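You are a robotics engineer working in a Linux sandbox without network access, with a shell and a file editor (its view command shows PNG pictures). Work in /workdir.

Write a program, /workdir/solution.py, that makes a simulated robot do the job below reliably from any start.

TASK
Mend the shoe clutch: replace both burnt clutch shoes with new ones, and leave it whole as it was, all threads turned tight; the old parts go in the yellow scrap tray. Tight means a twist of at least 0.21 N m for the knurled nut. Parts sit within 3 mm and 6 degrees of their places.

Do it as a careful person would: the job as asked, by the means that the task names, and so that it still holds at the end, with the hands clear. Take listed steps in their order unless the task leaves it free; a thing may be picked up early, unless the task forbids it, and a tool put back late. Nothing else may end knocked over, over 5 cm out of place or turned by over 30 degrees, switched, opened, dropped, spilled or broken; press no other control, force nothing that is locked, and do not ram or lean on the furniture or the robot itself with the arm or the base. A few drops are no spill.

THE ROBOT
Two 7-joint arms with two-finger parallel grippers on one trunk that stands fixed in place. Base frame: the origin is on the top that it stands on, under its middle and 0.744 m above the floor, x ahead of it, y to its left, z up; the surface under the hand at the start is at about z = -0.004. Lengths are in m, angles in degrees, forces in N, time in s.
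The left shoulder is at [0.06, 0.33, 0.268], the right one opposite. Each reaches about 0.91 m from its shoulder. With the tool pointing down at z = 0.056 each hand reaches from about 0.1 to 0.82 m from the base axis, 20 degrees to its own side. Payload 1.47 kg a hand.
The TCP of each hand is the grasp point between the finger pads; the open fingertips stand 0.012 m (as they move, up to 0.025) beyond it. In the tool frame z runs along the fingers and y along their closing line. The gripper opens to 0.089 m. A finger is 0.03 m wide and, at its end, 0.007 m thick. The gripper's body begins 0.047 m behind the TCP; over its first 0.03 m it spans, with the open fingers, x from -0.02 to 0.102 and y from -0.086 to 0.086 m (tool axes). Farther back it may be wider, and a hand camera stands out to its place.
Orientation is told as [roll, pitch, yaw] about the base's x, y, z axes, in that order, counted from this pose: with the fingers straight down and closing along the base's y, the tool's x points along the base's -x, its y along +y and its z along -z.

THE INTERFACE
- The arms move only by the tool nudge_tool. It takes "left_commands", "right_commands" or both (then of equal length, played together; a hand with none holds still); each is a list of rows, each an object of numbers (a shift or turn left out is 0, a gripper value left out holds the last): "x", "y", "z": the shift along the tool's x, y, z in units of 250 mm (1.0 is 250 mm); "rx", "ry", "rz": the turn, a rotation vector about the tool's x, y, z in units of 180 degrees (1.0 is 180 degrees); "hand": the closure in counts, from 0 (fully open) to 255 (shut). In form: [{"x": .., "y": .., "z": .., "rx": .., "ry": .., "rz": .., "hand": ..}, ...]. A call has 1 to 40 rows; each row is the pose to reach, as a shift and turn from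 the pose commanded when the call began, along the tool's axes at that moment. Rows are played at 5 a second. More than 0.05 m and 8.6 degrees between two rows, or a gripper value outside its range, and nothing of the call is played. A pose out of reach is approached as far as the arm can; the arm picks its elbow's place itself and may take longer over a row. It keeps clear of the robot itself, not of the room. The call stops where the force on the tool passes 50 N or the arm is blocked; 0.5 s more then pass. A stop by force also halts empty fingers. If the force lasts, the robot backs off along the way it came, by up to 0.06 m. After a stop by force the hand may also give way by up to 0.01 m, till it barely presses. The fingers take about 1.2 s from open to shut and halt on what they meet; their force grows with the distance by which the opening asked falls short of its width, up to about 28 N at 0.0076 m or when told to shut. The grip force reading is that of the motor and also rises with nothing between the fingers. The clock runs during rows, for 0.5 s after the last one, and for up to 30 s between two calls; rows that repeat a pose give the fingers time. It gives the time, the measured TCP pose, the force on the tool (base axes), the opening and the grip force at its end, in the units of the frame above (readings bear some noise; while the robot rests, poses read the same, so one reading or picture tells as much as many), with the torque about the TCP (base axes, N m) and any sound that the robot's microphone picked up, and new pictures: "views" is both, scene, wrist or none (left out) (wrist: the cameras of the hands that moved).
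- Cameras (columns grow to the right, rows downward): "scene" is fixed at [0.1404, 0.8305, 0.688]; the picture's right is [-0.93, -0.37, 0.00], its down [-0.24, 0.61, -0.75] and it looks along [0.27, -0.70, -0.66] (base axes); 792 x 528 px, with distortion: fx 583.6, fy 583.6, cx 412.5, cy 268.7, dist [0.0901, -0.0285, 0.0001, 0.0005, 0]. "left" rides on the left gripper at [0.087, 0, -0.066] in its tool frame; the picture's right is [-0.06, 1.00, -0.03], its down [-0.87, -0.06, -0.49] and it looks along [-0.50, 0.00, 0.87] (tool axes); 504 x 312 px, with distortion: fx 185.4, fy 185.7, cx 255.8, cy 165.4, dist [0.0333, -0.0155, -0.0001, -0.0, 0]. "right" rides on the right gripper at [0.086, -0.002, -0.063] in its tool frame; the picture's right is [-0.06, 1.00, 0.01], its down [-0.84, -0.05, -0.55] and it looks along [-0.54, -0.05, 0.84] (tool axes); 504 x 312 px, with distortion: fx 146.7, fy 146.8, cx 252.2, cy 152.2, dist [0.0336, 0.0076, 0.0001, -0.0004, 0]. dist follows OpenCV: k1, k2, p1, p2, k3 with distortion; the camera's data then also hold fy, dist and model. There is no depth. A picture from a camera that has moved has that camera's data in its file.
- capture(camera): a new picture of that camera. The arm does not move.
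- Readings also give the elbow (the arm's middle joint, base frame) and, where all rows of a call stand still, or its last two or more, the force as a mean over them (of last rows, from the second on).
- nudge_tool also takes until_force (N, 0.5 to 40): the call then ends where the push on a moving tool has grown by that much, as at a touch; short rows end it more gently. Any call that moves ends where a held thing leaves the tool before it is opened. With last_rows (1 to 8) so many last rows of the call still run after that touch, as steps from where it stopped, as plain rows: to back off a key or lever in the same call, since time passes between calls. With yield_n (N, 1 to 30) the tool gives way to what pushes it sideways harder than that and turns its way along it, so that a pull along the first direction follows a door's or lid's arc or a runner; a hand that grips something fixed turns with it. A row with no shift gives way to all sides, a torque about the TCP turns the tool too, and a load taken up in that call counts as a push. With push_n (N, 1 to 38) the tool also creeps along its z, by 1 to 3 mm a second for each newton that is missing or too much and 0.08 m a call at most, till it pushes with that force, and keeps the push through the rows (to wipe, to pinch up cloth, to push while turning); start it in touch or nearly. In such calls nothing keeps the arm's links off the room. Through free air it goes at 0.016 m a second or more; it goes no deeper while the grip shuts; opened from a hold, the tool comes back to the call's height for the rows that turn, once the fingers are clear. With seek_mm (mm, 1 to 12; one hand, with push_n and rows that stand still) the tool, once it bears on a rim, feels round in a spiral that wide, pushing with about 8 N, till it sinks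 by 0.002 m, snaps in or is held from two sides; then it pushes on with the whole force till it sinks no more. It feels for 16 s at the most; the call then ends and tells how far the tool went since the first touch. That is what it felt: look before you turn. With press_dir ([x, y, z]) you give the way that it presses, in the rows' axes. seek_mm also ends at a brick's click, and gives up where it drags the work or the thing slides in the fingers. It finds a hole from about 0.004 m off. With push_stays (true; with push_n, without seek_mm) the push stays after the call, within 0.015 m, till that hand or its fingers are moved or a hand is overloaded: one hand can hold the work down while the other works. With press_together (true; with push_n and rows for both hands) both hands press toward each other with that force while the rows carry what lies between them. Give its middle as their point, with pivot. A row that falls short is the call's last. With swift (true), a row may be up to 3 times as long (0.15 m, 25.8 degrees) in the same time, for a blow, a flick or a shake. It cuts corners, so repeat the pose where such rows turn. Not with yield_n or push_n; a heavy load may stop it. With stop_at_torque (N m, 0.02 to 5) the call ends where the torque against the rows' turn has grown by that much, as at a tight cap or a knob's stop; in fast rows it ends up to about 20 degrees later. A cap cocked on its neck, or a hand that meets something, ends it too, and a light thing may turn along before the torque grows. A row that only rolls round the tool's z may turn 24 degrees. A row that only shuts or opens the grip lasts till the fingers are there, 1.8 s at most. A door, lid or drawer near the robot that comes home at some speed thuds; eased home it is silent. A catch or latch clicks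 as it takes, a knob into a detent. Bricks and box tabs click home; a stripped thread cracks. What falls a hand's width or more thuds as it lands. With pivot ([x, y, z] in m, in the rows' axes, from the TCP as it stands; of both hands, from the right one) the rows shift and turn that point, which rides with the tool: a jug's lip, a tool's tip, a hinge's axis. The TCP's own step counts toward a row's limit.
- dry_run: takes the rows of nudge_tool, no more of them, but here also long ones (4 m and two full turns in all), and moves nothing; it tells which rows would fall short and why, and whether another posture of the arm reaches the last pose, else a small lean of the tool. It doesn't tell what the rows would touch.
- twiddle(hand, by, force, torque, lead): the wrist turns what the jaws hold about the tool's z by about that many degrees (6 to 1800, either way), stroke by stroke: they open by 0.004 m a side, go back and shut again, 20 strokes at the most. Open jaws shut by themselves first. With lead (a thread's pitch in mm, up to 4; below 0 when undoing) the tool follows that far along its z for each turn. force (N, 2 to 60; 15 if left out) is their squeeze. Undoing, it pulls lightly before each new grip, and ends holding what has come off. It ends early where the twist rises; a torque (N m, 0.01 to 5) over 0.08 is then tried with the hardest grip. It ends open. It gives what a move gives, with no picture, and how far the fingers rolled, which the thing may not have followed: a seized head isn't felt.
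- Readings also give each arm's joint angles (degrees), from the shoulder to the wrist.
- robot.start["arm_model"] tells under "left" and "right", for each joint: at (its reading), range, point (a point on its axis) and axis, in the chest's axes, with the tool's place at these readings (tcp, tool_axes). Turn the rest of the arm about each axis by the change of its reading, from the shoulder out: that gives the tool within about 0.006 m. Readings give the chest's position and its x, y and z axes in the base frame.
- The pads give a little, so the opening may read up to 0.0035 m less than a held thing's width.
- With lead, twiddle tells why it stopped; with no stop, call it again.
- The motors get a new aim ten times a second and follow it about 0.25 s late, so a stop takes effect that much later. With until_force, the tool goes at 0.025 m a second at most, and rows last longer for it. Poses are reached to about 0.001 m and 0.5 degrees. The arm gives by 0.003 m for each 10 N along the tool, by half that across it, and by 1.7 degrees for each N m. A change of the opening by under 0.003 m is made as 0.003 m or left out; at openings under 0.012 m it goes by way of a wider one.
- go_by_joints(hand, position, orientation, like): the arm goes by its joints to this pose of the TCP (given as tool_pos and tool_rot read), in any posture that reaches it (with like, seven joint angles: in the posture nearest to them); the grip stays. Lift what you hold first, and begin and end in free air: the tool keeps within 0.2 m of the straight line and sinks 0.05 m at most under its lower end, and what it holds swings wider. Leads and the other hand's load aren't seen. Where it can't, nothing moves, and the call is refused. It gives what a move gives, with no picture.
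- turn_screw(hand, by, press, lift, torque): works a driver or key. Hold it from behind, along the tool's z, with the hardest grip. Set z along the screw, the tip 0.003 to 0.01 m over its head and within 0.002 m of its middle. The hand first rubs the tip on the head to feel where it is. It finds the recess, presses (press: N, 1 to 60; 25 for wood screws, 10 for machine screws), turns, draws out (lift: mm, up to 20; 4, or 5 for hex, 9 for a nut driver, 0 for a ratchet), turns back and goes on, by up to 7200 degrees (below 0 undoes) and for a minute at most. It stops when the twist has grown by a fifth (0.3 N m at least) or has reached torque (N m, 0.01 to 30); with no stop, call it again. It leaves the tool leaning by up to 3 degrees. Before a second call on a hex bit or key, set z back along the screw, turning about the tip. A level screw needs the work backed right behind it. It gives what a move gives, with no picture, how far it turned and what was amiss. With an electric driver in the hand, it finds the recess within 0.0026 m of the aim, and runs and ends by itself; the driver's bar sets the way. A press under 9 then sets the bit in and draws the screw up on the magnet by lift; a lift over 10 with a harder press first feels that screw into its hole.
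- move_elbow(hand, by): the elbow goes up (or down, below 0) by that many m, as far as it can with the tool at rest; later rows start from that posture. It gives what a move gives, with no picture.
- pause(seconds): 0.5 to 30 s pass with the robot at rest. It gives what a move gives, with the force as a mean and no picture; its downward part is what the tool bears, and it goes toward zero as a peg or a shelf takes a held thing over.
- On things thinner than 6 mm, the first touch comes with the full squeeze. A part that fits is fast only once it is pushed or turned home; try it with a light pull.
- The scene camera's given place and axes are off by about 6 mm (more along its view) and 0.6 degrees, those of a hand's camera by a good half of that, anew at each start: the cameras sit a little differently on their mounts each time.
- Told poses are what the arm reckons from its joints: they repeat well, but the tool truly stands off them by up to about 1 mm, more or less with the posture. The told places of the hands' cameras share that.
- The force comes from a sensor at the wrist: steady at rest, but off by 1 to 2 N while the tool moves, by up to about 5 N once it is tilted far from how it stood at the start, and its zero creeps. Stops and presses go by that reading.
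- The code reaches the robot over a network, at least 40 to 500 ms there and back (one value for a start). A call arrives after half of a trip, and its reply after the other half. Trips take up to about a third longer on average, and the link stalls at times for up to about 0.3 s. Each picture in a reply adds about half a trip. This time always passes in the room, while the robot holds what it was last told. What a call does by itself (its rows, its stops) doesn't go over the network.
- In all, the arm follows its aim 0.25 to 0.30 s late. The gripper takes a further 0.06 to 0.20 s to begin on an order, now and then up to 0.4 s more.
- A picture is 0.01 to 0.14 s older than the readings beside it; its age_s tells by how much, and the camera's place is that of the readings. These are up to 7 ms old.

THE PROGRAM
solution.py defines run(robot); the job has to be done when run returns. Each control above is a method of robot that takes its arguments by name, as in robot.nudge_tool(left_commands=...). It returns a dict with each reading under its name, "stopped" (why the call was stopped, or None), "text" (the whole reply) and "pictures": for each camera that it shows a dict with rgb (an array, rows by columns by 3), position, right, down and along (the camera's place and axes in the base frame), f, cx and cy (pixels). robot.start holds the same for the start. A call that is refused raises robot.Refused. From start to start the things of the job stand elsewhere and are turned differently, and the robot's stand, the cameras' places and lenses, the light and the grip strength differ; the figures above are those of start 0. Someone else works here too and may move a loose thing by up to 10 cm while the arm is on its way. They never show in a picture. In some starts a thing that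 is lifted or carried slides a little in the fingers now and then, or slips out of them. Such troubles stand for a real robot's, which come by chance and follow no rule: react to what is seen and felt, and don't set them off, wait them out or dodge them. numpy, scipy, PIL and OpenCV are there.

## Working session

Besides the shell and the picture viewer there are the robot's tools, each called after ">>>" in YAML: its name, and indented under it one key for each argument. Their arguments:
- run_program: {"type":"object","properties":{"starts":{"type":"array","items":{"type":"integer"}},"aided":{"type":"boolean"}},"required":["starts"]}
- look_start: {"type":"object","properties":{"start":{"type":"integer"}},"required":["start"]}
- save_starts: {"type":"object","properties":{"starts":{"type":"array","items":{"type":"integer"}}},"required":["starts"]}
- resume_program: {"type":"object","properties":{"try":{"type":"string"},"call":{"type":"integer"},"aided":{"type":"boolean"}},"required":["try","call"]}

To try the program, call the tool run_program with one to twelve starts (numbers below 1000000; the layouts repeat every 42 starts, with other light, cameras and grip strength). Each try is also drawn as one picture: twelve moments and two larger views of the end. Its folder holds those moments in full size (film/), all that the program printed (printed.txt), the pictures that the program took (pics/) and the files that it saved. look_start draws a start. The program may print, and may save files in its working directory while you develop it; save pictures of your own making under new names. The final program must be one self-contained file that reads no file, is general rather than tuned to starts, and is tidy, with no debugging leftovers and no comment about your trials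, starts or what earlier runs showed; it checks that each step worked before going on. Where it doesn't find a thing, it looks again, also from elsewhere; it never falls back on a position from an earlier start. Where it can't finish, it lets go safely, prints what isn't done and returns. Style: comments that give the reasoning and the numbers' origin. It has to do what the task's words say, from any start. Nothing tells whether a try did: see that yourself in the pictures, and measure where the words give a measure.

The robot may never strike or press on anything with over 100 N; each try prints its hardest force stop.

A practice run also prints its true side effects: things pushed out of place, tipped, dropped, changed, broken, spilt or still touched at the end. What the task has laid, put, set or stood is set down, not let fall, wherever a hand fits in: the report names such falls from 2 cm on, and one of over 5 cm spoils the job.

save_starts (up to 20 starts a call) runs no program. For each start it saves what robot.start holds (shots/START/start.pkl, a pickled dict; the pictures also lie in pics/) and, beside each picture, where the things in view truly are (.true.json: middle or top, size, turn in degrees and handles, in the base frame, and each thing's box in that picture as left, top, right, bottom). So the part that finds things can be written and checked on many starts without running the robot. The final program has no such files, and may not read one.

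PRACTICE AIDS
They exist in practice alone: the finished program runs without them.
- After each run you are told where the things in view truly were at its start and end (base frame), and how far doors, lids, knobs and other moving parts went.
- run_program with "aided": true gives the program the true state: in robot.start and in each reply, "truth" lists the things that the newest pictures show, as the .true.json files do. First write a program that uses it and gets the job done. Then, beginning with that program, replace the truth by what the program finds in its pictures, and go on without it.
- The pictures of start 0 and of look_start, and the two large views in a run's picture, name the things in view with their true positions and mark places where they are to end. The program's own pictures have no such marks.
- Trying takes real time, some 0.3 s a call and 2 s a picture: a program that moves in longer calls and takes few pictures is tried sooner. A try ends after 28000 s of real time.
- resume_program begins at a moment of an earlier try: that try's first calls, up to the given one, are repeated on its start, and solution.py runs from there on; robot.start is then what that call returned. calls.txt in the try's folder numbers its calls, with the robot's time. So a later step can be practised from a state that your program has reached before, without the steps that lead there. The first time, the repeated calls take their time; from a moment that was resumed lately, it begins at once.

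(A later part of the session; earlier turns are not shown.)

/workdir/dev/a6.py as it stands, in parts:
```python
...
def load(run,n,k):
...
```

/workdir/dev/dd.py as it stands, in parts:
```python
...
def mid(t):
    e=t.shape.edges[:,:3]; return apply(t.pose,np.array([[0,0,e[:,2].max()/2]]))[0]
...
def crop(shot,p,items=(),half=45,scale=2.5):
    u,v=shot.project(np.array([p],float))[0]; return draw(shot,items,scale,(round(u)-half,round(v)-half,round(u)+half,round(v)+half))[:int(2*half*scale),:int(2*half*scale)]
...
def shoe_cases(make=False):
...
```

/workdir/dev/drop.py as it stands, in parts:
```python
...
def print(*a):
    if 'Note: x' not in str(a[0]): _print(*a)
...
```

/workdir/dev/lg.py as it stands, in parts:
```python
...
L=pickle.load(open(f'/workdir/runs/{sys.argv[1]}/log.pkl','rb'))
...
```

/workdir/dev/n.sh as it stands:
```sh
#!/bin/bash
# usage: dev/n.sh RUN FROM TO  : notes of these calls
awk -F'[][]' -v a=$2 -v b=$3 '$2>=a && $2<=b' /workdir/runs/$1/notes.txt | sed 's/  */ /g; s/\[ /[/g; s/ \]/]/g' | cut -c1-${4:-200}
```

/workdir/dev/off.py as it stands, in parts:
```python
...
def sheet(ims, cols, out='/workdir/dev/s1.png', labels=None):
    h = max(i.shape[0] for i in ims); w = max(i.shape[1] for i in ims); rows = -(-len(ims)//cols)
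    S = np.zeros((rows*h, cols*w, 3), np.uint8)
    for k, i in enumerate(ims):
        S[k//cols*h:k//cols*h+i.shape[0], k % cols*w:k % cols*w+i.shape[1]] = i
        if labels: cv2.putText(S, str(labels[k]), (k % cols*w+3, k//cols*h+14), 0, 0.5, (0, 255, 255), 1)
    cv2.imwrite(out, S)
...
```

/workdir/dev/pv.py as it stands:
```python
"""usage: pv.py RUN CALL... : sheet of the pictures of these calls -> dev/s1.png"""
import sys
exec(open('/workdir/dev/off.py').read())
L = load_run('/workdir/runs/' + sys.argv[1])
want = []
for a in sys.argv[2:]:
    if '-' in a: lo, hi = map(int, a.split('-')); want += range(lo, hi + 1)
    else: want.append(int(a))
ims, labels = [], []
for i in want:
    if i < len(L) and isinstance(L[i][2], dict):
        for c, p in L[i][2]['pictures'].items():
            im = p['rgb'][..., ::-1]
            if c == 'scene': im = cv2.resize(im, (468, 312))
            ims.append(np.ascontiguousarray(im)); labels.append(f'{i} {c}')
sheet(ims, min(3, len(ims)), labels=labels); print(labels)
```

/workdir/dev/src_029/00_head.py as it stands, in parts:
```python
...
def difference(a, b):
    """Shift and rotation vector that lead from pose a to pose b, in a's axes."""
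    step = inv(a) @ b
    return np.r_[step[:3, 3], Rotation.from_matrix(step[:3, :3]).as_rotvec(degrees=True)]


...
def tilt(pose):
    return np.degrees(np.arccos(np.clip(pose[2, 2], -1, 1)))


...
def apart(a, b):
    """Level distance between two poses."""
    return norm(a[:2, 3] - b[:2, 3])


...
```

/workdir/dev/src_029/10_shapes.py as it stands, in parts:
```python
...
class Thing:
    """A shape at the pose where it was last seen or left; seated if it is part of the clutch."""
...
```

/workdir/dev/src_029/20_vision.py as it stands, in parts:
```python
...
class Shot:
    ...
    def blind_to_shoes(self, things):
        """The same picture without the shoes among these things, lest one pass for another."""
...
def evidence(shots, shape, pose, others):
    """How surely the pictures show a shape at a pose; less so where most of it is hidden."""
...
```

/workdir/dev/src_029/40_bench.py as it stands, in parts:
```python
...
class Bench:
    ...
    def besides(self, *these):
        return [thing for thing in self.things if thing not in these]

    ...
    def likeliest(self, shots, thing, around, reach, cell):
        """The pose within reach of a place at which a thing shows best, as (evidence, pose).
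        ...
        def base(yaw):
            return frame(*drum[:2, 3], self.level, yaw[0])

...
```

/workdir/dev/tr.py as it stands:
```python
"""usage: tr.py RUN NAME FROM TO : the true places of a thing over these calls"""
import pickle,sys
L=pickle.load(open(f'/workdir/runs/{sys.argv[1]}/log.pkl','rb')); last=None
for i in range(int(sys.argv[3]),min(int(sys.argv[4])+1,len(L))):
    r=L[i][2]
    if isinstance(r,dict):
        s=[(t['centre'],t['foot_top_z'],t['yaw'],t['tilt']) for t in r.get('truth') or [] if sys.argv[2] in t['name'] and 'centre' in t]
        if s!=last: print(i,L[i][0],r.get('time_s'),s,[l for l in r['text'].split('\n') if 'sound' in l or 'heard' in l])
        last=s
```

View /workdir/dev/s1.png

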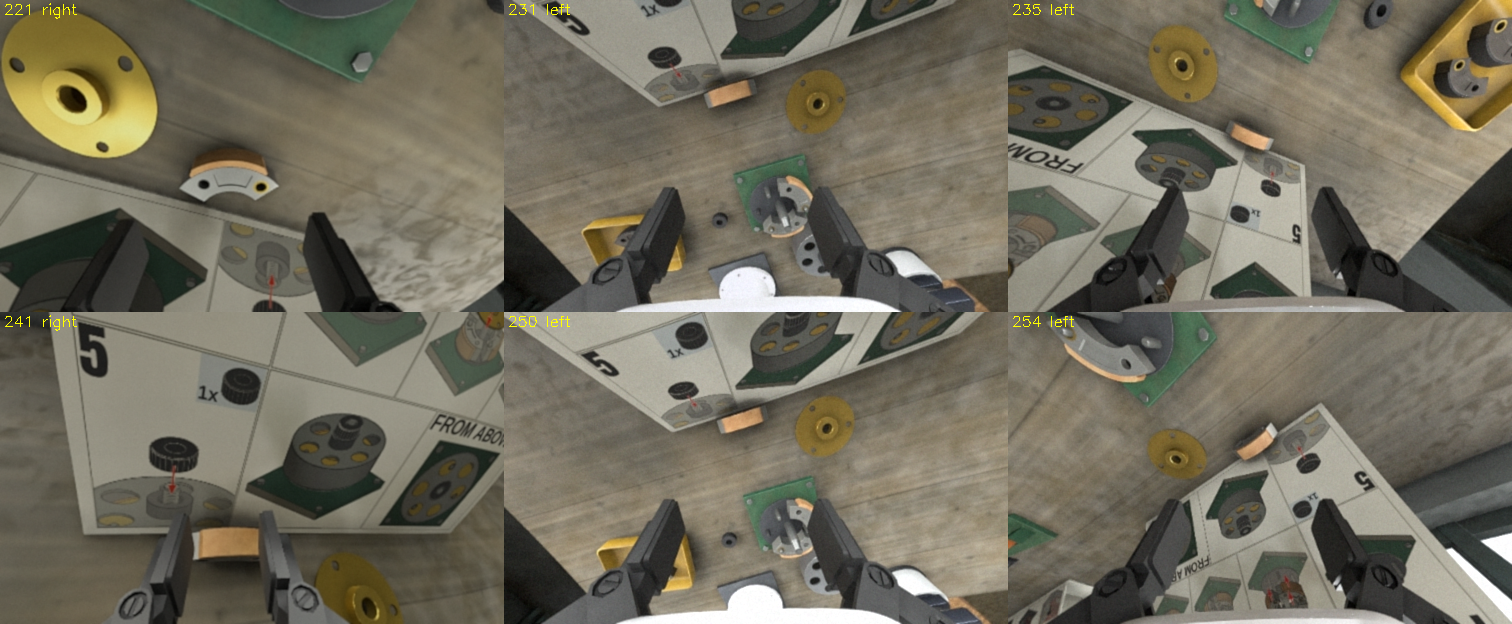

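```bash
cd /workdir && cat dev/lg.py; python3 dev/lg.py 030_start1017 343 349 | cut -c1-260; cat > dev/slips.py <<'EOF'
"""all slip-outs of the aided runs: what, where, how it ended"""
import pickle, glob, sys, numpy as np
for f in sorted(glob.glob('/workdir/runs/%s/log.pkl' % (sys.argv[1] if len(sys.argv) > 1 else '0*'))):
    try: L = pickle.load(open(f, 'rb'))
    except Exception: continue
    for i, (n, kw, r) in enumerate(L):
        if isinstance(r, dict) and 'left the tool' in str(r.get('stopped')) and r.get('truth'):
            side = 'left' if 'left hand' in r['stopped'] else 'right'
            j = i - 1
            while not (isinstance(L[j][2], dict) and side + '_tool_pos' in L[j][2]): j -= 1
            p0 = np.array(L[j][2][side + '_tool_pos'])
            tr = [t for t in L[j][2]['truth'] if 'centre' in t]
            if not tr: continue
            k = min(tr, key=lambda t: np.linalg.norm(np.array(t['centre']) - p0 + [0, 0, .015]))
            before = [tuple(t['centre']) for t in tr]
            aft = [t for t in L[min(i + 2, len(L) - 1)][2].get('truth', []) if 'centre' in t and t['name'] == k['name'] and tuple(t['centre']) not in before]
            p = np.array(r[side + '_tool_pos'])
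            a = aft and max(aft, key=lambda t: min(np.linalg.norm(np.array(t['centre']) - b) for b in before))
            print(f.split('/')[-2], i, n[:5], k['name'][:22], 'z %.0f' % (p[2] * 1000), a and 'off %.0f z %.0f tilt %d' % (1000 * np.linalg.norm(np.array(a['centre'][:2]) - p[:2]), 1000 * a['foot_top_z'][0], a['tilt']))
EOF
python3 dev/slips.py
```

```text
"""raw calls: python3 dev/lg.py RUN FROM TO"""
import pickle,sys,numpy as np
L=pickle.load(open(f'/workdir/runs/{sys.argv[1]}/log.pkl','rb'))
for i in range(int(sys.argv[2]),min(int(sys.argv[3])+1,len(L))):
    n,kw,r=L[i]
    if not isinstance(r,dict) or n=='capture': print(i,n,kw.get('camera',r if isinstance(r,str) else '')); continue
    s=kw.get('hand') or ('left' if 'left_commands' in kw else 'right')
    print(i,n[:5],s[0],r['time_s'],(np.array(r[s+'_tool_pos'])*1000).round().astype(int),np.round(r[s+'_tool_rot']).astype(int),np.round(r[s+'_joint angles']).astype(int),'gap %.1f'%(r[s+'_finger_gap']*1000),r[s+'_wrist_force'],r[s+'_torque'],r[s+'_grasp_force'])
343 nudge r 746.9 [335  37  19] [   0    0 -100] [ 48  20   5 131  -4  29 -24] gap 30.1 [0.5, 1.0, 1.4] [-0.1, 0.04, -0.02] 26.1
344 nudge r 750.1 [334  36  81] [   0    0 -100] [ 47  11   6 130  -2  39 -25] gap 30.1 [0.5, 0.6, 0.4] [-0.09, 0.06, -0.01] 26.0
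345 go_by l 751.1 [446 434 400] [   0    0 -165] [-15 -13   0 103   0  91   0] gap 86.8 [0.3, 0.3, 0.3] [-0.06, 0.01, -0.01] 0.1
346 go_by r 752.4 [358 -62  72] [   1   -6 -103] [ 42   6   2 138  -6  41 -28] gap 30.1 [0.5, 0.6, 0.7] [-0.06, 0.06, -0.01] 26.5
347 go_by r 753.9 [255 145 132] [  0   0 -80] [ 66  15   2 115  -1  51 -31] gap 19.5 [0.6, 0.7, 1.1] [-0.11, 0.09, 0.01] 0.1
348 nudge r 755.7 [256 144 132] [  0   0 -80] [ 65  15   2 115  -1  51 -32] gap 41.5 [0.4, 0.7, 1.4] [-0.11, 0.06, -0.01] 0.1
349 nudge r 758.5 [255 144 182] [  0   0 -80] [ 65  11   3 111  -1  58 -32] gap 41.5 [0.1, 0.6, 1.2] [-0.08, 0.01, -0.01] 0.1
024_start0 134 nudge burnt clutch shoe z 127 off 225 z -4 tilt 180
024_start6 195 go_by side plate z 135 off 1 z 53 tilt 0
025_start10 120 nudge side plate z 145 []
025_start15 241 go_by knurled nut z 134 off 11 z -2 tilt 0
025_start17 139 nudge burnt clutch shoe z 113 off 140 z -3 tilt 0
025_start9 241 nudge side plate z 83 off 10 z -9 tilt 0
026_start20 92 go_by knurled nut z 89 off 5 z -1 tilt 0
026_start20 145 nudge side plate z 142 []
027_start14 179 nudge relined clutch shoe z 67 off 6 z 32 tilt 0
027_start27 374 go_by relined clutch shoe z 351 off 258 z -1 tilt 0
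027_start3 447 nudge burnt clutch shoe z 17 off 20 z -15 tilt 90
027_start31 182 nudge burnt clutch shoe z 99 off 94 z -5 tilt 0
027_start31 274 go_by burnt clutch shoe z 377 off 58 z -6 tilt 176
027_start7 96 go_by knurled nut z 340 off 107 z -9 tilt 0
028_start10 223 nudge relined clutch shoe z 75 off 7 z -3 tilt 0
028_start11 143 nudge side plate z 118 []
028_start19 185 nudge burnt clutch shoe z 131 off 46 z -1 tilt 90
028_start22 115 nudge side plate z 132 []
028_start22 251 go_by side plate z 120 off 42 z -9 tilt 0
028_start33 126 go_by clutch drum z 130 off 44 z -16 tilt 34
028_start38 183 nudge relined clutch shoe z 77 off 5 z -5 tilt 0
028_start8 107 go_by clutch drum z 126 off 21 z 11 tilt 25
028_start8 123 go_by clutch drum z 152 off 74 z -10 tilt 30
029_start11 117 nudge side plate z 137 []
029_start27 127 go_by clutch drum z 126 off 17 z -1 tilt 0
029_start31 263 nudge side plate z 86 off 10 z -5 tilt 0
030_start1009 157 go_by side plate z 122 off 13 z -1 tilt 0
030_start1010 273 go_by knurled nut z 119 off 37 z -9 tilt 0
030_start1011 181 nudge relined clutch shoe z 52 off 20 z -6 tilt 0
030_start1013 142 go_by side plate z 101 off 23 z -4 tilt 11
030_start1017 184 nudge burnt clutch shoe z 85 off 3 z 26 tilt 0
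030_start1017 225 nudge burnt clutch shoe z 90 off 6 z 26 tilt 0
030_start1017 281 nudge relined clutch shoe z 40 []
030_start1017 347 go_by knurled nut z 132 off 607 z -9 tilt 90
030_start1017 383 nudge side plate z 109 []
030_start1017 539 nudge clutch drum z 133 off 4 z 28 tilt 0
030_start1017 560 nudge side plate z 104 []
030_start1020 151 go_by side plate z 126 off 8 z -5 tilt 0
030_start1022 225 nudge relined clutch shoe z 74 off 37 z -6 tilt 90
```

```bash
cd /workdir && cat dev/dd.py; cat dev/a6.py | head -30; cat dev/t.py; cat dev/ed.py; ls runs/027*/drop_*.pkl runs/026*/drop_*.pkl | wc -l; python3 dev/tr.py 030_start1024 drum 1 370 | cut -c1-120 | tail -14
```

```text
"""the recorded searches as an offline set"""
from off import *
def unslim(x):
    d,ce,parts,gap=x
    P=[]
    for n,p,b in parts:
        if b is not None: P.append(Thing(n,Balls(np.c_[b[0],b[1]])))
        elif n=='mast': P.append(MAST)
        elif n=='hand': P.append(Thing(n,hand_shape(gap),p))
        else: P.append(Thing(n,Shape([Solid(-15,323,COLUMN),Solid(-15,3,half=(88,66),at=frame(x=-15))]),p))
    cam=told_camera(d); h=min([p for p in P if p.name=='hand'],key=lambda p:norm(p.pose[:3,3]-cam[:3,3]))
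    arm=type('A',(),dict(camera_error=ce,hand=staticmethod(lambda:h)))
    return Shot(d,P,arm)
def mid(t):
    e=t.shape.edges[:,:3]; return apply(t.pose,np.array([[0,0,e[:,2].max()/2]]))[0]
def case(f):
    D=pickle.load(open(f,'rb')); b=Repair.__new__(Repair); b.things=[]; b.level=D['level']; b.sought=[]; b.failed=[]; b.arms=[]; b.clutter=None
    for nm,s,p,se,me in D['known']:
        t=b.add(nm,globals()[s],p,seated=se)
        if me: T_=t
        if nm in('base','tray','hub'): setattr(b,nm,t)
    tr={}
    for t in D['truth']:
        if 'centre' in t: tr[(t['name'],round(t['centre'][0],2),round(t['centre'][1],2))]=t
    D['tr']=list(tr.values()); D['shots']=[unslim(x) for x in D['rounds'][0][0]]; D['more']=[unslim(x) for x in D['extra']]; D['args']=D['rounds'][0][1]
    key=T_.name.split()[-1]
    same=[t for t in D['tr'] if key in t['name'] and ('burnt' in t['name'])==('burnt' in T_.name)]
    D['loose']=[t for t in same if all(norm(np.array(t['centre'])*1000-mid(o))>17 for o in b.besides(T_) if o.shape is T_.shape or (o.shape in SHOES and T_.shape in SHOES))]
    D['id']=f.split('/')[-2].replace('_start','s')[1:]+'.'+f[-6:-4]
    return b,T_,D
FILES=sorted(glob.glob('/workdir/runs/02[6-9]_*/drop_*.pkl'))+sorted(glob.glob('/workdir/runs/03*/drop_*.pkl'))
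def by_id(i): r,s=i.split('s'); n,k=s.split('.'); return case(f'/workdir/runs/0{r}_start{n}/drop_{k}.pkl')
def crop(shot,p,items=(),half=45,scale=2.5):
    u,v=shot.project(np.array([p],float))[0]; return draw(shot,items,scale,(round(u)-half,round(v)-half,round(u)+half,round(v)+half))[:int(2*half*scale),:int(2*half*scale)]
def true_pose(x,shape,shots,level):
    c=np.array(x['centre'])*1000; G=[]
    if x['tilt']<3: G=[frame(*c,x['yaw'])@frame(z=-10)]
    else:
        for a in range(0,360,15):
            R=change([0,0,0,*polar(x['tilt'],a)[:2],0])
            for y in (range(0,360,15) if x['tilt']<178 else [0]):
                P=frame(*c)@R@frame(yaw=y)@frame(z=-10)
                if 80<x['tilt']<100 and P[2,0]>-.9: continue
                G.append(P)
        sc=sum(s.agreement(shape.edges,G,1.5) for s in shots); G=[G[i] for i in np.argsort(-sc)[:12]]
    return rank(shots,shape,G,[],spread=(1,1,1,3,3,6) if x['tilt']>=3 else (1,1,.5,.02,.02,1),widths=(2.5,1.5))[0]
def shoe_cases(make=False):
    if make:
        out=[];seen={}
        for f in FILES:
            b,t,D=case(f)
            if t.shape not in SHOES: continue
            shoes=[x for x in D['tr'] if 'shoe' in x['name'] and x['centre'][2]>-.1]; P=None
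            for x in D['loose']:
                c=np.array(x['centre'])*1000; k=(f.split('/')[-2],)+tuple((c/25).round())
                if seen.get(k,0)>1 or norm(c[:2]-D['args'][0][:2,3])>170: continue
                seen[k]=seen.get(k,0)+1
                P=P or [('burnt' in y['name'],true_pose(y,SHOES['burnt' in y['name']],D['shots']+D['more'],b.level)[1]) for y in shoes]
                out.append((f,P,shoes.index(x)))
        pickle.dump(out,open('shoes.pkl','wb'))
    for f,P,i in pickle.load(open('/workdir/dev/shoes.pkl','rb')):
        b,t,D=case(f); b.things=[o for o in b.things if o.shape not in SHOES]
        S=[b.add('burnt shoe' if k else 'new shoe',SHOES[k],p,seated=bool(apart(p,b.base.pose)<40 and tilt(p)<2)) for k,p in P]
        yield b,S[i],D
from t import *
def load(run,n,k):
    D=pickle.load(open(f'/workdir/runs/{run}_start{n}/drop_{k:02d}.pkl','rb'))
    kk,b,rest=setup(n,Sim); b.o=''; b.things=[]; b.level=D['level']
    for nm,s,p,se,me in D['known']:
        t=b.add(nm,globals()[s],D['found'] if me else p,seated=se and not me)
        if me: T_=t
        if nm=='base': b.base=t
        if nm=='tray': b.tray=t
    [b.list_asides(a) for a in b.arms]
    return b,T_,D
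if __name__=='__main__':
  for n in (18,28):
    b,t,D=load('026',n,3)
    print(n,t.name,(inv(b.base.pose)@t.pose)[:3,3],tilt(t.pose),t.pose[:3,2],t.pose[:3,3])
    why(b,t,GRIPS[PLATE],top=8,lim=3)
"""whole job on the kinematic stand-in"""
from kinsim import *
import time, traceback
S_=lambda arm: type('S',(),dict(hand=arm.hand(), arm=arm))
class Sim(Repair):
    def look(s, arm): return S_(arm)
    def track(s,*a,**k): return True
    def take_stock(s,*a,**k): return False
    def realign(s,*a): pass
    def measure_in_hand(s,*a): pass
    def measure_clutch(s): pass
    def survey(s): pass
    def undo_nut(s):
        h,st=s.grip_nut(-1); s.o+='N%d '%st; s.undone=2300; s.lift(h,s.nut); s.put(h,lambda: s.free_spots(s.nut))
    def do_up_nut(s):
        s.move(s.nut,lambda:[s.seat_of(s.nut)@frame(z=8,yaw=y) for y in range(0,360,30)]); h,st=s.grip_nut(1); s.o+='N%d '%st
    def find_plate(s):
        s.look_round(s.base.pose,CLOSE); s.hub.pose=s.base.pose@frame(yaw=30); s.plate.pose=raised(s.hub.pose,PLATE_SEAT)
    def find_burnt_shoes(s):
        s.look_round(s.base.pose,CLOSE); s.things.remove(s.old_shoes); P=[s.hub.pose @ frame(*polar(SHOE_MIDDLE, slot, HUB_TOP), slot) for slot in SLOTS]
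        s.burnt=[s.add('burnt shoe',BURNT_SHOE,p,seated=True) for p in P[:2]]; s.add('good',NEW_SHOE,P[2],seated=True); [s.note_seat(x) for x in s.burnt]
    def reach(s,h,t):
        s.robot.width=h.grip.width; s.o+='%s%s%.0f'%(t.name[0],h.arm.side[0].upper(),h.cost); return super().reach(h,t)
    def lower(s,arm,target,*a):
        s.o+='>%s '%('C' if s.at_clutch(target) else 'T' if apart(target,s.tray.pose)<40 else 'p'); arm.glide(target@inv(arm.in_hand)); return True
    def check_work(s): pass
def names(R): return ['own','level']+[t.name for t in R.things]+['A.own','A.level']+['A.'+t.name for t in R.things if t.shape not in SMALL]
def tight(R,q,lim=14): return {n:round(float(v)) for n,v in zip(names(R),R.around(np.atleast_2d(q)).min(0)) if v<lim}
def topview(b,out='s1.png',c=None,half=400):
    c=b.base.pose[:2,3] if c is None else c; k=400/half
    g=np.stack(np.meshgrid(np.linspace(half,-half,400)+c[0],np.linspace(half,-half,400)+c[1],indexing='ij'),-1); im=np.full((400,400,3),255,np.uint8)
    for z,col in ((250,(235,235,200)),(120,(200,200,200)),(2,(120,160,120)),(16,(60,60,200)),(40,(0,0,0))):
        P=np.concatenate([g,np.full((400,400,1),z+b.level)],-1).reshape(-1,3)
        for t in b.things+[MAST]+[a.column for a in b.arms]: im[(t.distance(P)<1).reshape(400,400)]=col
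    im=cv2.resize(im,None,fx=2,fy=2,interpolation=0)
    for a,col in zip(b.arms,((255,0,0),(0,140,255))):
        B=a.limbs(a.joints).shape
        for p,r in zip(B.centres,B.radii): cv2.circle(im,(int(400-(p[1]-c[1])*k),int(400-(p[0]-c[0])*k)),int(r*k),col,1)
    cv2.imwrite(out,im)
def job(n,cls=Sim):
    t=time.time(); k,b,rest = setup(n,cls); b.o=''
    b.add('wall', WALL, b.base.pose); [b.list_asides(a) for a in b.arms]; rest()
    try:
        for name,f in b.steps(): f()
    except Trouble as e: b.o+=' !!'+name+': '+str(e)
    print(n,b.o,'| %d calls %.0f deg %.0fs high %s'%(k.calls,k.deg,time.time()-t,[int(h) for h in sorted(k.high)[::-2] if h>150]),flush=True); return b
def why(b,thing,grips,pose=None,lim=1,top=12):
    out=[]; pose=thing.pose if pose is None else pose
    for arm in b.arms:
        for gi,g in enumerate(grips):
            R=b.room(arm,g.opening,None,[thing]); tools=np.array([b.over(pose,g)@g.tool,pose@g.tool]); h=R.around_hand(tools).min(0); N=names(R)
            J=np.stack([arm.postures(t,np.arange(-170,171,2.)) for t in tools],1); ok=np.isfinite(arm.strain(J).max(1))
            if ok.any():
                a=R.around_arm(J[ok].reshape(-1,7)).reshape(ok.sum(),2,-1).min(1); i=a.min(1).argmax(); h=np.r_[h,a[i]]; q=J[ok][i,1].round()
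            out.append((h.min() if ok.any() else h.min()-100,arm.side[0],gi,{n:round(float(v)) for n,v in zip(N,h) if v<lim},q if ok.any() else 'no posture'))
    for o in sorted(out,key=lambda o:-o[0])[:top]: print(*o[1:])
def quick(n):
    k,b,rest = setup(n,Sim); b.o=''; b.add('wall', WALL, b.base.pose); [b.list_asides(a) for a in b.arms]; rest()
    b.look_round=lambda *a: []; b.prepare(); b.things.remove(b.drum); b.things.remove(b.nut); b.find_plate(); b.things.remove(b.plate); b.find_burnt_shoes(); del b.look_round; return b
if __name__=='__main__':
    for n in [int(a) for a in sys.argv[1:]]: job(n)
def sub(path, old, new):
    path = '/workdir/dev/src/' + path if not path.startswith(('/', '.')) else path
    s = open(path).read()
    assert s.count(old) == 1, (path, s.count(old), old)
    open(path, 'w').write(s.replace(old, new))
def between(path, a, b, new):
    path = '/workdir/dev/src/' + path if not path.startswith(('/', '.')) else path
    s = open(path).read()
    i = s.index(a); j = s.index(b, i) if b else len(s)
    open(path, 'w').write(s[:i] + new + s[j:])
112
117 go_by_joints 272.1 [([0.12, 0.148, 0.115], [0.09, 0.14], -79.0, 1)] []
118 go_by_joints 273.1 [([0.122, 0.141, 0.075], [0.051, 0.1], -80.0, 0)] []
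119 capture None [([0.122, 0.14, 0.075], [0.051, 0.099], -80.0, 0)] []
120 nudge_tool 274.8 [([0.123, 0.141, 0.076], [0.051, 0.1], -80.0, 0)] []
121 nudge_tool 279.4 [([0.123, 0.141, 0.014], [-0.01, 0.037], -80.0, 0)] []
246 nudge_tool 533.8 [([0.122, 0.141, 0.014], [-0.01, 0.037], -80.0, 0)] []
247 nudge_tool 537.1 [([0.122, 0.141, 0.076], [0.053, 0.1], -80.0, 0)] []
248 go_by_joints 538.7 [([0.121, 0.141, 0.117], [0.093, 0.14], -80.0, 0)] []
249 go_by_joints 540.8 [([0.268, 0.184, 0.127], [0.103, 0.151], -96.0, 0)] []
251 nudge_tool 543.2 [([0.268, 0.185, 0.126], [0.102, 0.15], -96.0, 0)] []
252 nudge_tool 549.3 [([0.268, 0.185, 0.059], [0.035, 0.083], -96.0, 0)] []
253 nudge_tool 550.4 [([0.268, 0.185, 0.056], [0.032, 0.08], -96.0, 0)] []
254 nudge_tool 552.6 [([0.268, 0.185, 0.049], [0.026, 0.073], -96.0, 0)] []
337 nudge_tool 751.9 [([0.267, 0.184, 0.049], [0.026, 0.073], -93.0, 0)] []
```

```bash
cd /workdir && dev/n.sh 030_start1024 330 356 | cut -c1-150; for r in 029_start4 029_start8 030_start1008 030_start1009 030_start1010 030_start1011 030_start1013 030_start1015 030_start1020 030_start1021 030_start1023 030_start1024; do echo $r $(python3 dev/tr.py $r drum 1 900 | sed -n '1p;$p' | sed 's/.*\], \(-\?[0-9.]*\), .*/\1/'); done; python3 - <<'EOF'
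import pickle
L=pickle.load(open('/workdir/runs/030_start1024/log.pkl','rb'))
for t in L[250][2]['truth']: print(t)
EOF
```

```text
[330] t=738.2 play right 3 [0. 0. 0. 0. 0. 0.] 20 {} -> z 101.20 gap 30.10 F [-0.8 -2.6 0.3] T 0.00 j7 -84.20 
[331] t=741.6 nudge_tool stopped in row 14 (right hand): the torque grew by the amount asked; the commanded pose is now the measured one
[331] t=741.6 play right 34 [0. 0. 1.61 0. 0. 175.] None {'stop_at_torque': 0.1} -> z 100.80 gap 30.10 F [-0.4 0.2 -0.1] T -0.13 j7 -21.30 STOP
[332] t=743.3 play right 3 [0. 0. 0. 0. 0. 0.] 42 {} -> z 100.80 gap 41.90 F [0.4 -0.4 0.] T 0.00 j7 -21.80 
[333] t=745.6 play right 8 [0. 0. 0.02 0. 0. -67.6] None {} -> z 101.20 gap 41.90 F [0.5 -0.6 -0.1] T 0.00 j7 -84.70 
[334] t=747.4 play right 3 [0. 0. 0. 0. 0. 0.] 20 {} -> z 101.20 gap 29.40 F [0.8 -0.1 1.4] T -0.03 j7 -84.70 
[335] t=748.5 play right 2 [-0.09 0.56 -0. 0. 0. -0.] None {} -> z 101.20 gap 29.40 F [0.7 -0.1 1.7] T -0.03 j7 -84.60 
[336] t=750.2 play right 5 [0. 0. 0. 0. 0. 3.] None {} -> z 101.20 gap 29.10 F [0.2 -0.4 0.6] T 0.18 j7 -82.30 
[337] t=751.9 play right 5 [0. 0. 0. 0. 0. 3.] None {} -> z 101.10 gap 29.10 F [0.4 -0.2 0.2] T 0.18 j7 -79.40 
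[338] t=753.5 play right 5 [0. 0. 0. 0. 0. 3.] None {} -> z 101.00 gap 29.10 F [0. -0.1 0.1] T 0.30 j7 -76.70 
[339] t=755.2 play right 5 [0. 0. 0. 0. 0. 3.] None {} -> z 101.00 gap 29.40 F [0.1 -1. 0.5] T 0.30 j7 -73.90 
[340] t=756.9 play right 5 [0. 0. 0. 0. 0. 3.] None {} -> z 101.00 gap 29.40 F [0.1 -0.1 0.] T 0.32 j7 -71.10 
[341] t=758.6 play right 5 [0. 0. 0. 0. 0. 3.] None {} -> z 101.00 gap 30.10 F [0.1 -0.4 0.] T 0.25 j7 -68.40 
[342] t=760.3 play right 5 [0. 0. 0. 0. 0. 3.] None {} -> z 101.00 gap 30.10 F [0.6 0.2 0.] T 0.20 j7 -65.50 
[343] t=762.0 play right 5 [0. 0. 0. 0. 0. 3.] None {} -> z 101.00 gap 30.10 F [0.2 -0.9 1.] T 0.19 j7 -63.50 
[344] t=763.7 play right 5 [0. 0. 0. 0. 0. 3.] None {} -> z 100.90 gap 30.10 F [-0.3 2.2 0.] T 0.15 j7 -60.40 
[345] t=765.4 play right 5 [0. 0. 0. 0. 0. 3.] None {} -> z 100.90 gap 29.40 F [0.3 -1.8 0.3] T 0.06 j7 -57.30 
[346] t=767.1 play right 5 [0. 0. 0. 0. 0. 3.] None {} -> z 100.90 gap 29.40 F [0.4 -0.5 0.1] T 0.14 j7 -54.60 
[347] t=768.8 play right 5 [0. 0. 0. 0. 0. 3.] None {} -> z 100.90 gap 29.10 F [0.2 -0.4 -0.3] T 0.18 j7 -52.00 
[348] t=770.5 play right 5 [0. 0. 0. 0. 0. 3.] None {} -> z 100.90 gap 29.40 F [0.6 0.8 0.] T 0.34 j7 -49.40 
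[349] t=772.2 play right 3 [0. 0. 0. 0. 0. 0.] 42 {} -> z 100.80 gap 41.60 F [0.6 -0.7 0.1] T -0.01 j7 -48.70 
[350] t=774.1 play right 6 [-0.6 -0.22 -28.3 0.1 0.27 -0.4] None {'until_force': 10} -> z 129.10 gap 41.60 F [0.7 -0.1 -0.4] T -0.01 j7 -49.30 
[356] t=785.6 track tray True [1.85 0.76 0. 0.19] ev 0.94 | true-est [2.85 -2.75 0.25] yaw -0.7 tilt 0
[356] t=785.6 track burnt shoe True [-0.74 1.28 0. 0.] ev 0.89 | true-est [-1.25 -2.22 0.25] yaw -0.5 tilt 0
[356] t=785.6 track burnt shoe True [-0.12 1.54 -0. 1.25] ev 0.85 | true-est [-1.51 -2.85 0.25] yaw -0.9 tilt 0
[356] t=785.6 track tray True [-3.04 -2.99 -0. -0.28] ev 0.92 | true-est [0.15 0.55 0.25] yaw -0.4 tilt 0
[356] t=785.6 track burnt shoe True [0.83 -1.53 0. -1.01] ev 0.87 | true-est [-1.96 -0.63 0.25] yaw 0.5 tilt 0
[356] t=785.6 track burnt shoe True [0.1 -1.79 0. -0.68] ev 0.88 | true-est [-1.49 -1.06 0.25] yaw -0.2 tilt 0
029_start4 -78.0 -78.0
029_start8 -135.0 -137.0
030_start1008 -90.0 -89.0
030_start1009 -146.0 -147.0
030_start1010 -92.0 -92.0
030_start1011 -143.0 -144.0
030_start1013 -99.0 -100.0
030_start1015 -101.0 -102.0
030_start1020 -81.0 -81.0
030_start1021 -104.0 -104.0
030_start1023 -89.0 -89.0
030_start1024 -96.0 -93.0
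{'name': 'side plate', 'centre': [0.268, 0.184, 0.051], 'size': [0.094, 0.093, 0.013], 'yaw': -96.0, 'tilt': 0, 'foot_top_z': [0.044, 0.057]}
{'name': 'clutch drum', 'centre': [0.268, 0.184, 0.127], 'size': [0.116, 0.116, 0.047], 'yaw': -96.0, 'tilt': 0, 'foot_top_z': [0.103, 0.151]}
{'name': 'relined clutch shoe', 'centre': [0.283, 0.152, 0.034], 'size': [0.038, 0.077, 0.02], 'yaw': -67.0, 'tilt': 0, 'foot_top_z': [0.024, 0.044]}
{'name': 'relined clutch shoe', 'centre': [0.289, 0.213, 0.034], 'size': [0.038, 0.077, 0.02], 'yaw': 53.0, 'tilt': 0, 'foot_top_z': [0.024, 0.044]}
{'name': 'relined clutch shoe', 'centre': [0.233, 0.188, 0.034], 'size': [0.038, 0.077, 0.02], 'yaw': 174.0, 'tilt': 0, 'foot_top_z': [0.024, 0.044]}
{'name': 'knurled nut', 'centre': [0.261, 0.306, -0.003], 'size': [0.03, 0.029, 0.013], 'yaw': -11.0, 'tilt': 0, 'foot_top_z': [-0.01, 0.003]}
{'name': 'burnt clutch shoe', 'centre': [0.314, 0.453, 0.004], 'size': [0.035, 0.077, 0.02], 'yaw': -5.0, 'tilt': 0, 'foot_top_z': [-0.006, 0.014]}
{'name': 'yellow scrap tray', 'top': [0.296, 0.454, -0.006], 'size': [0.14, 0.11], 'yaw': -96.0}
{'name': 'leaflet', 'centre': [0.529, 0.238, 0.123], 'size': [0.42, 0.193, 0.265], 'yaw': -105.0, 'tilt': 0, 'foot_top_z': [-0.01, 0.255]}
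{'name': 'yellow scrap tray', 'centre': [0.296, 0.454, 0.004], 'size': [0.15, 0.12, 0.028], 'yaw': -96.0, 'tilt': 0, 'foot_top_z': [-0.01, 0.018]}
```

```bash
cd /workdir/dev
sed -i 's/and P\[2,0\]>-.9: continue/and abs(P[2,0])<.9: continue/' dd.py && cat > e1.py <<'EOF'
from dd import *
import time
make=len(sys.argv)>1 and sys.argv[1]=='make'
n=ok=0
for b,t,D in shoe_cases(make):
    true=t.pose; t.pose=D['args'][0]; t0=time.time()
    sc,p=b.likeliest(D['shots'],t,*D['args'])
    d=norm(mid(Thing('',t.shape,p))-mid(Thing('',t.shape,true))) if p is not None else 999; a=norm(difference(true,p)[3:]) if p is not None else 999
    good=d<4 and a<10; n+=1; ok+=good
    ev=evidence([s.blind_to_shoes(b.besides(t)) for s in D['shots']] if hasattr(Shot,'blind_to_shoes') else [s.blind_to(b.besides(t)) for s in D['shots']],t.shape,true,b.besides(t))
    print(D['id'],t.name[:3],'r %.0f z %.0f tilt %.0f xz %.1f yz %.1f'%(apart(true,b.base.pose),mid(Thing('',t.shape,true))[2]-b.level,tilt(true),true[2,0],true[2,1]),'off %.0f'%apart(true,D['args'][0]),'evtrue %.2f | score %.2f d %.0f a %.0f'%(ev,sc,d,a),'' if good else 'BAD','%.0fs'%(time.time()-t0),flush=True)
print(ok,n)
EOF
OMP_NUM_THREADS=1 timeout 570 python3 e1.py make
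```

```text
27s1.00 bur r 161 z 17 tilt 90 xz -1.0 yz -0.2 off 113 evtrue 0.62 | score 0.60 d 2 a 9  17s
27s1.02 bur r 159 z 16 tilt 90 xz -1.0 yz -0.1 off 110 evtrue 0.55 | score 0.45 d 1 a 180 BAD 17s
27s1.02 bur r 189 z 17 tilt 89 xz -1.0 yz 0.2 off 138 evtrue 0.58 | score 0.32 d 32 a 97 BAD 16s
27s1.03 bur r 206 z 17 tilt 91 xz 1.0 yz -0.3 off 31 evtrue 0.41 | score 0.44 d 284 a 86 BAD 15s
27s1.04 bur r 210 z 17 tilt 92 xz -1.0 yz 0.2 off 52 evtrue 0.41 | score 0.49 d 264 a 170 BAD 15s
27s1.06 new r 210 z 10 tilt 0 xz -0.0 yz -0.0 off 126 evtrue 0.88 | score 0.88 d 0 a 0  16s
27s1.07 new r 137 z 10 tilt 179 xz -0.0 yz -0.0 off 100 evtrue 0.92 | score 0.92 d 0 a 1  17s
27s14.03 bur r 118 z 10 tilt 0 xz -0.0 yz -0.0 off 32 evtrue 0.73 | score 0.73 d 0 a 0  16s
27s14.04 bur r 123 z 10 tilt 0 xz 0.0 yz 0.0 off 72 evtrue 0.83 | score 0.84 d 0 a 0  16s
27s14.05 new r 193 z 10 tilt 177 xz -0.1 yz 0.0 off 164 evtrue 0.86 | score 0.86 d 0 a 3  17s
27s24.00 bur r 195 z 10 tilt 176 xz -0.0 yz -0.1 off 166 evtrue 0.54 | score 0.76 d 1 a 9  15s
27s24.03 bur r 194 z 10 tilt 175 xz -0.0 yz -0.1 off 163 evtrue 0.75 | score 0.83 d 1 a 6  15s
27s24.05 bur r 319 z 19 tilt 90 xz 1.0 yz -0.0 off 68 evtrue 0.60 | score 0.54 d 8 a 173 BAD 8s
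27s25.00 bur r 161 z 17 tilt 93 xz -1.0 yz 0.2 off 104 evtrue 0.47 | score 0.47 d 113 a 93 BAD 16s
27s27.00 bur r 142 z 19 tilt 90 xz 1.0 yz 0.0 off 61 evtrue 0.57 | score 0.38 d 12 a 180 BAD 16s
27s27.01 bur r 162 z 18 tilt 90 xz 1.0 yz -0.0 off 55 evtrue 0.60 | score 0.60 d 4 a 156 BAD 16s
27s27.01 bur r 164 z 16 tilt 91 xz -1.0 yz -0.2 off 62 evtrue 0.71 | score 0.66 d 0 a 0  16s
27s27.02 bur r 149 z 16 tilt 89 xz -1.0 yz 0.2 off 126 evtrue 0.63 | score 0.57 d 0 a 1  17s
27s27.03 new r 135 z 19 tilt 91 xz -1.0 yz 0.1 off 30 evtrue 0.92 | score 0.89 d 2 a 8  18s
27s3.01 bur r 96 z 19 tilt 20 xz 0.2 yz -0.3 off 72 evtrue 0.74 | score 0.69 d 2 a 3  18s
27s3.03 bur r 176 z 9 tilt 0 xz -0.0 yz 0.0 off 68 evtrue 0.85 | score 0.85 d 1 a 0  17s
27s3.11 new r 194 z 19 tilt 88 xz -1.0 yz -0.1 off 114 evtrue 0.82 | score 0.70 d 8 a 178 BAD 16s
27s3.12 new r 193 z 20 tilt 89 xz -1.0 yz -0.2 off 138 evtrue 0.70 | score 0.69 d 2 a 175 BAD 16s
27s31.01 bur r 138 z 10 tilt 0 xz -0.0 yz -0.0 off 103 evtrue 0.68 | score 0.75 d 2 a 0  17s
27s31.02 bur r 118 z 15 tilt 91 xz -1.0 yz -0.2 off 39 evtrue 0.67 | score 0.64 d 1 a 2  16s
27s31.03 bur r 412 z 12 tilt 176 xz -0.0 yz -0.1 off 64 evtrue 0.70 | score 0.67 d 2 a 4  8s
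27s31.04 bur r 411 z 11 tilt 178 xz 0.0 yz -0.0 off 3 evtrue 0.85 | score 0.86 d 1 a 2  8s
27s32.01 bur r 161 z 8 tilt 178 xz -0.0 yz -0.0 off 66 evtrue 0.87 | score 0.86 d 2 a 2  16s
27s32.02 new r 94 z 38 tilt 161 xz 0.1 yz 0.3 off 73 evtrue 0.88 | score 0.82 d 1 a 2  16s
27s32.03 new r 172 z 10 tilt 0 xz -0.0 yz -0.0 off 130 evtrue 0.83 | score 0.83 d 0 a 0  16s
27s35.00 bur r 107 z 10 tilt 0 xz -0.0 yz 0.0 off 44 evtrue 0.79 | score 0.79 d 0 a 0  15s
27s35.02 bur r 107 z 10 tilt 0 xz -0.0 yz 0.0 off 73 evtrue 0.77 | score 0.77 d 0 a 1  15s
27s35.05 bur r 284 z 10 tilt 0 xz 0.0 yz 0.0 off 171 evtrue 0.61 | score 0.61 d 1 a 0  14s
27s35.06 bur r 284 z 10 tilt 0 xz 0.0 yz 0.0 off 170 evtrue 0.61 | score 0.61 d 1 a 0  14s
27s7.01 bur r 110 z 11 tilt 171 xz -0.1 yz -0.1 off 108 evtrue 0.78 | score 0.76 d 1 a 9  14s
```

```bash
cd /workdir/dev && cat > e2.py <<'EOF'
from dd import *
ims=[];lab=[]
for b,t,D in shoe_cases():
    if 80<tilt(t.pose)<100 and D['id'] in sys.argv[1:]:
        for s in D['shots']+D['more'][:1]:
            ims+= [crop(s,mid(t),half=40,scale=3), crop(s,mid(t),[(t.shape,t.pose,(0,0,255),b.besides(t))],half=40,scale=3)]; lab+=[D['id'],'']
sheet(ims,6,labels=lab)
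EOF
python3 e2.py 27s1.03 27s24.05 27s25.00 27s27.00 27s3.11
```

```text
(no output)
```

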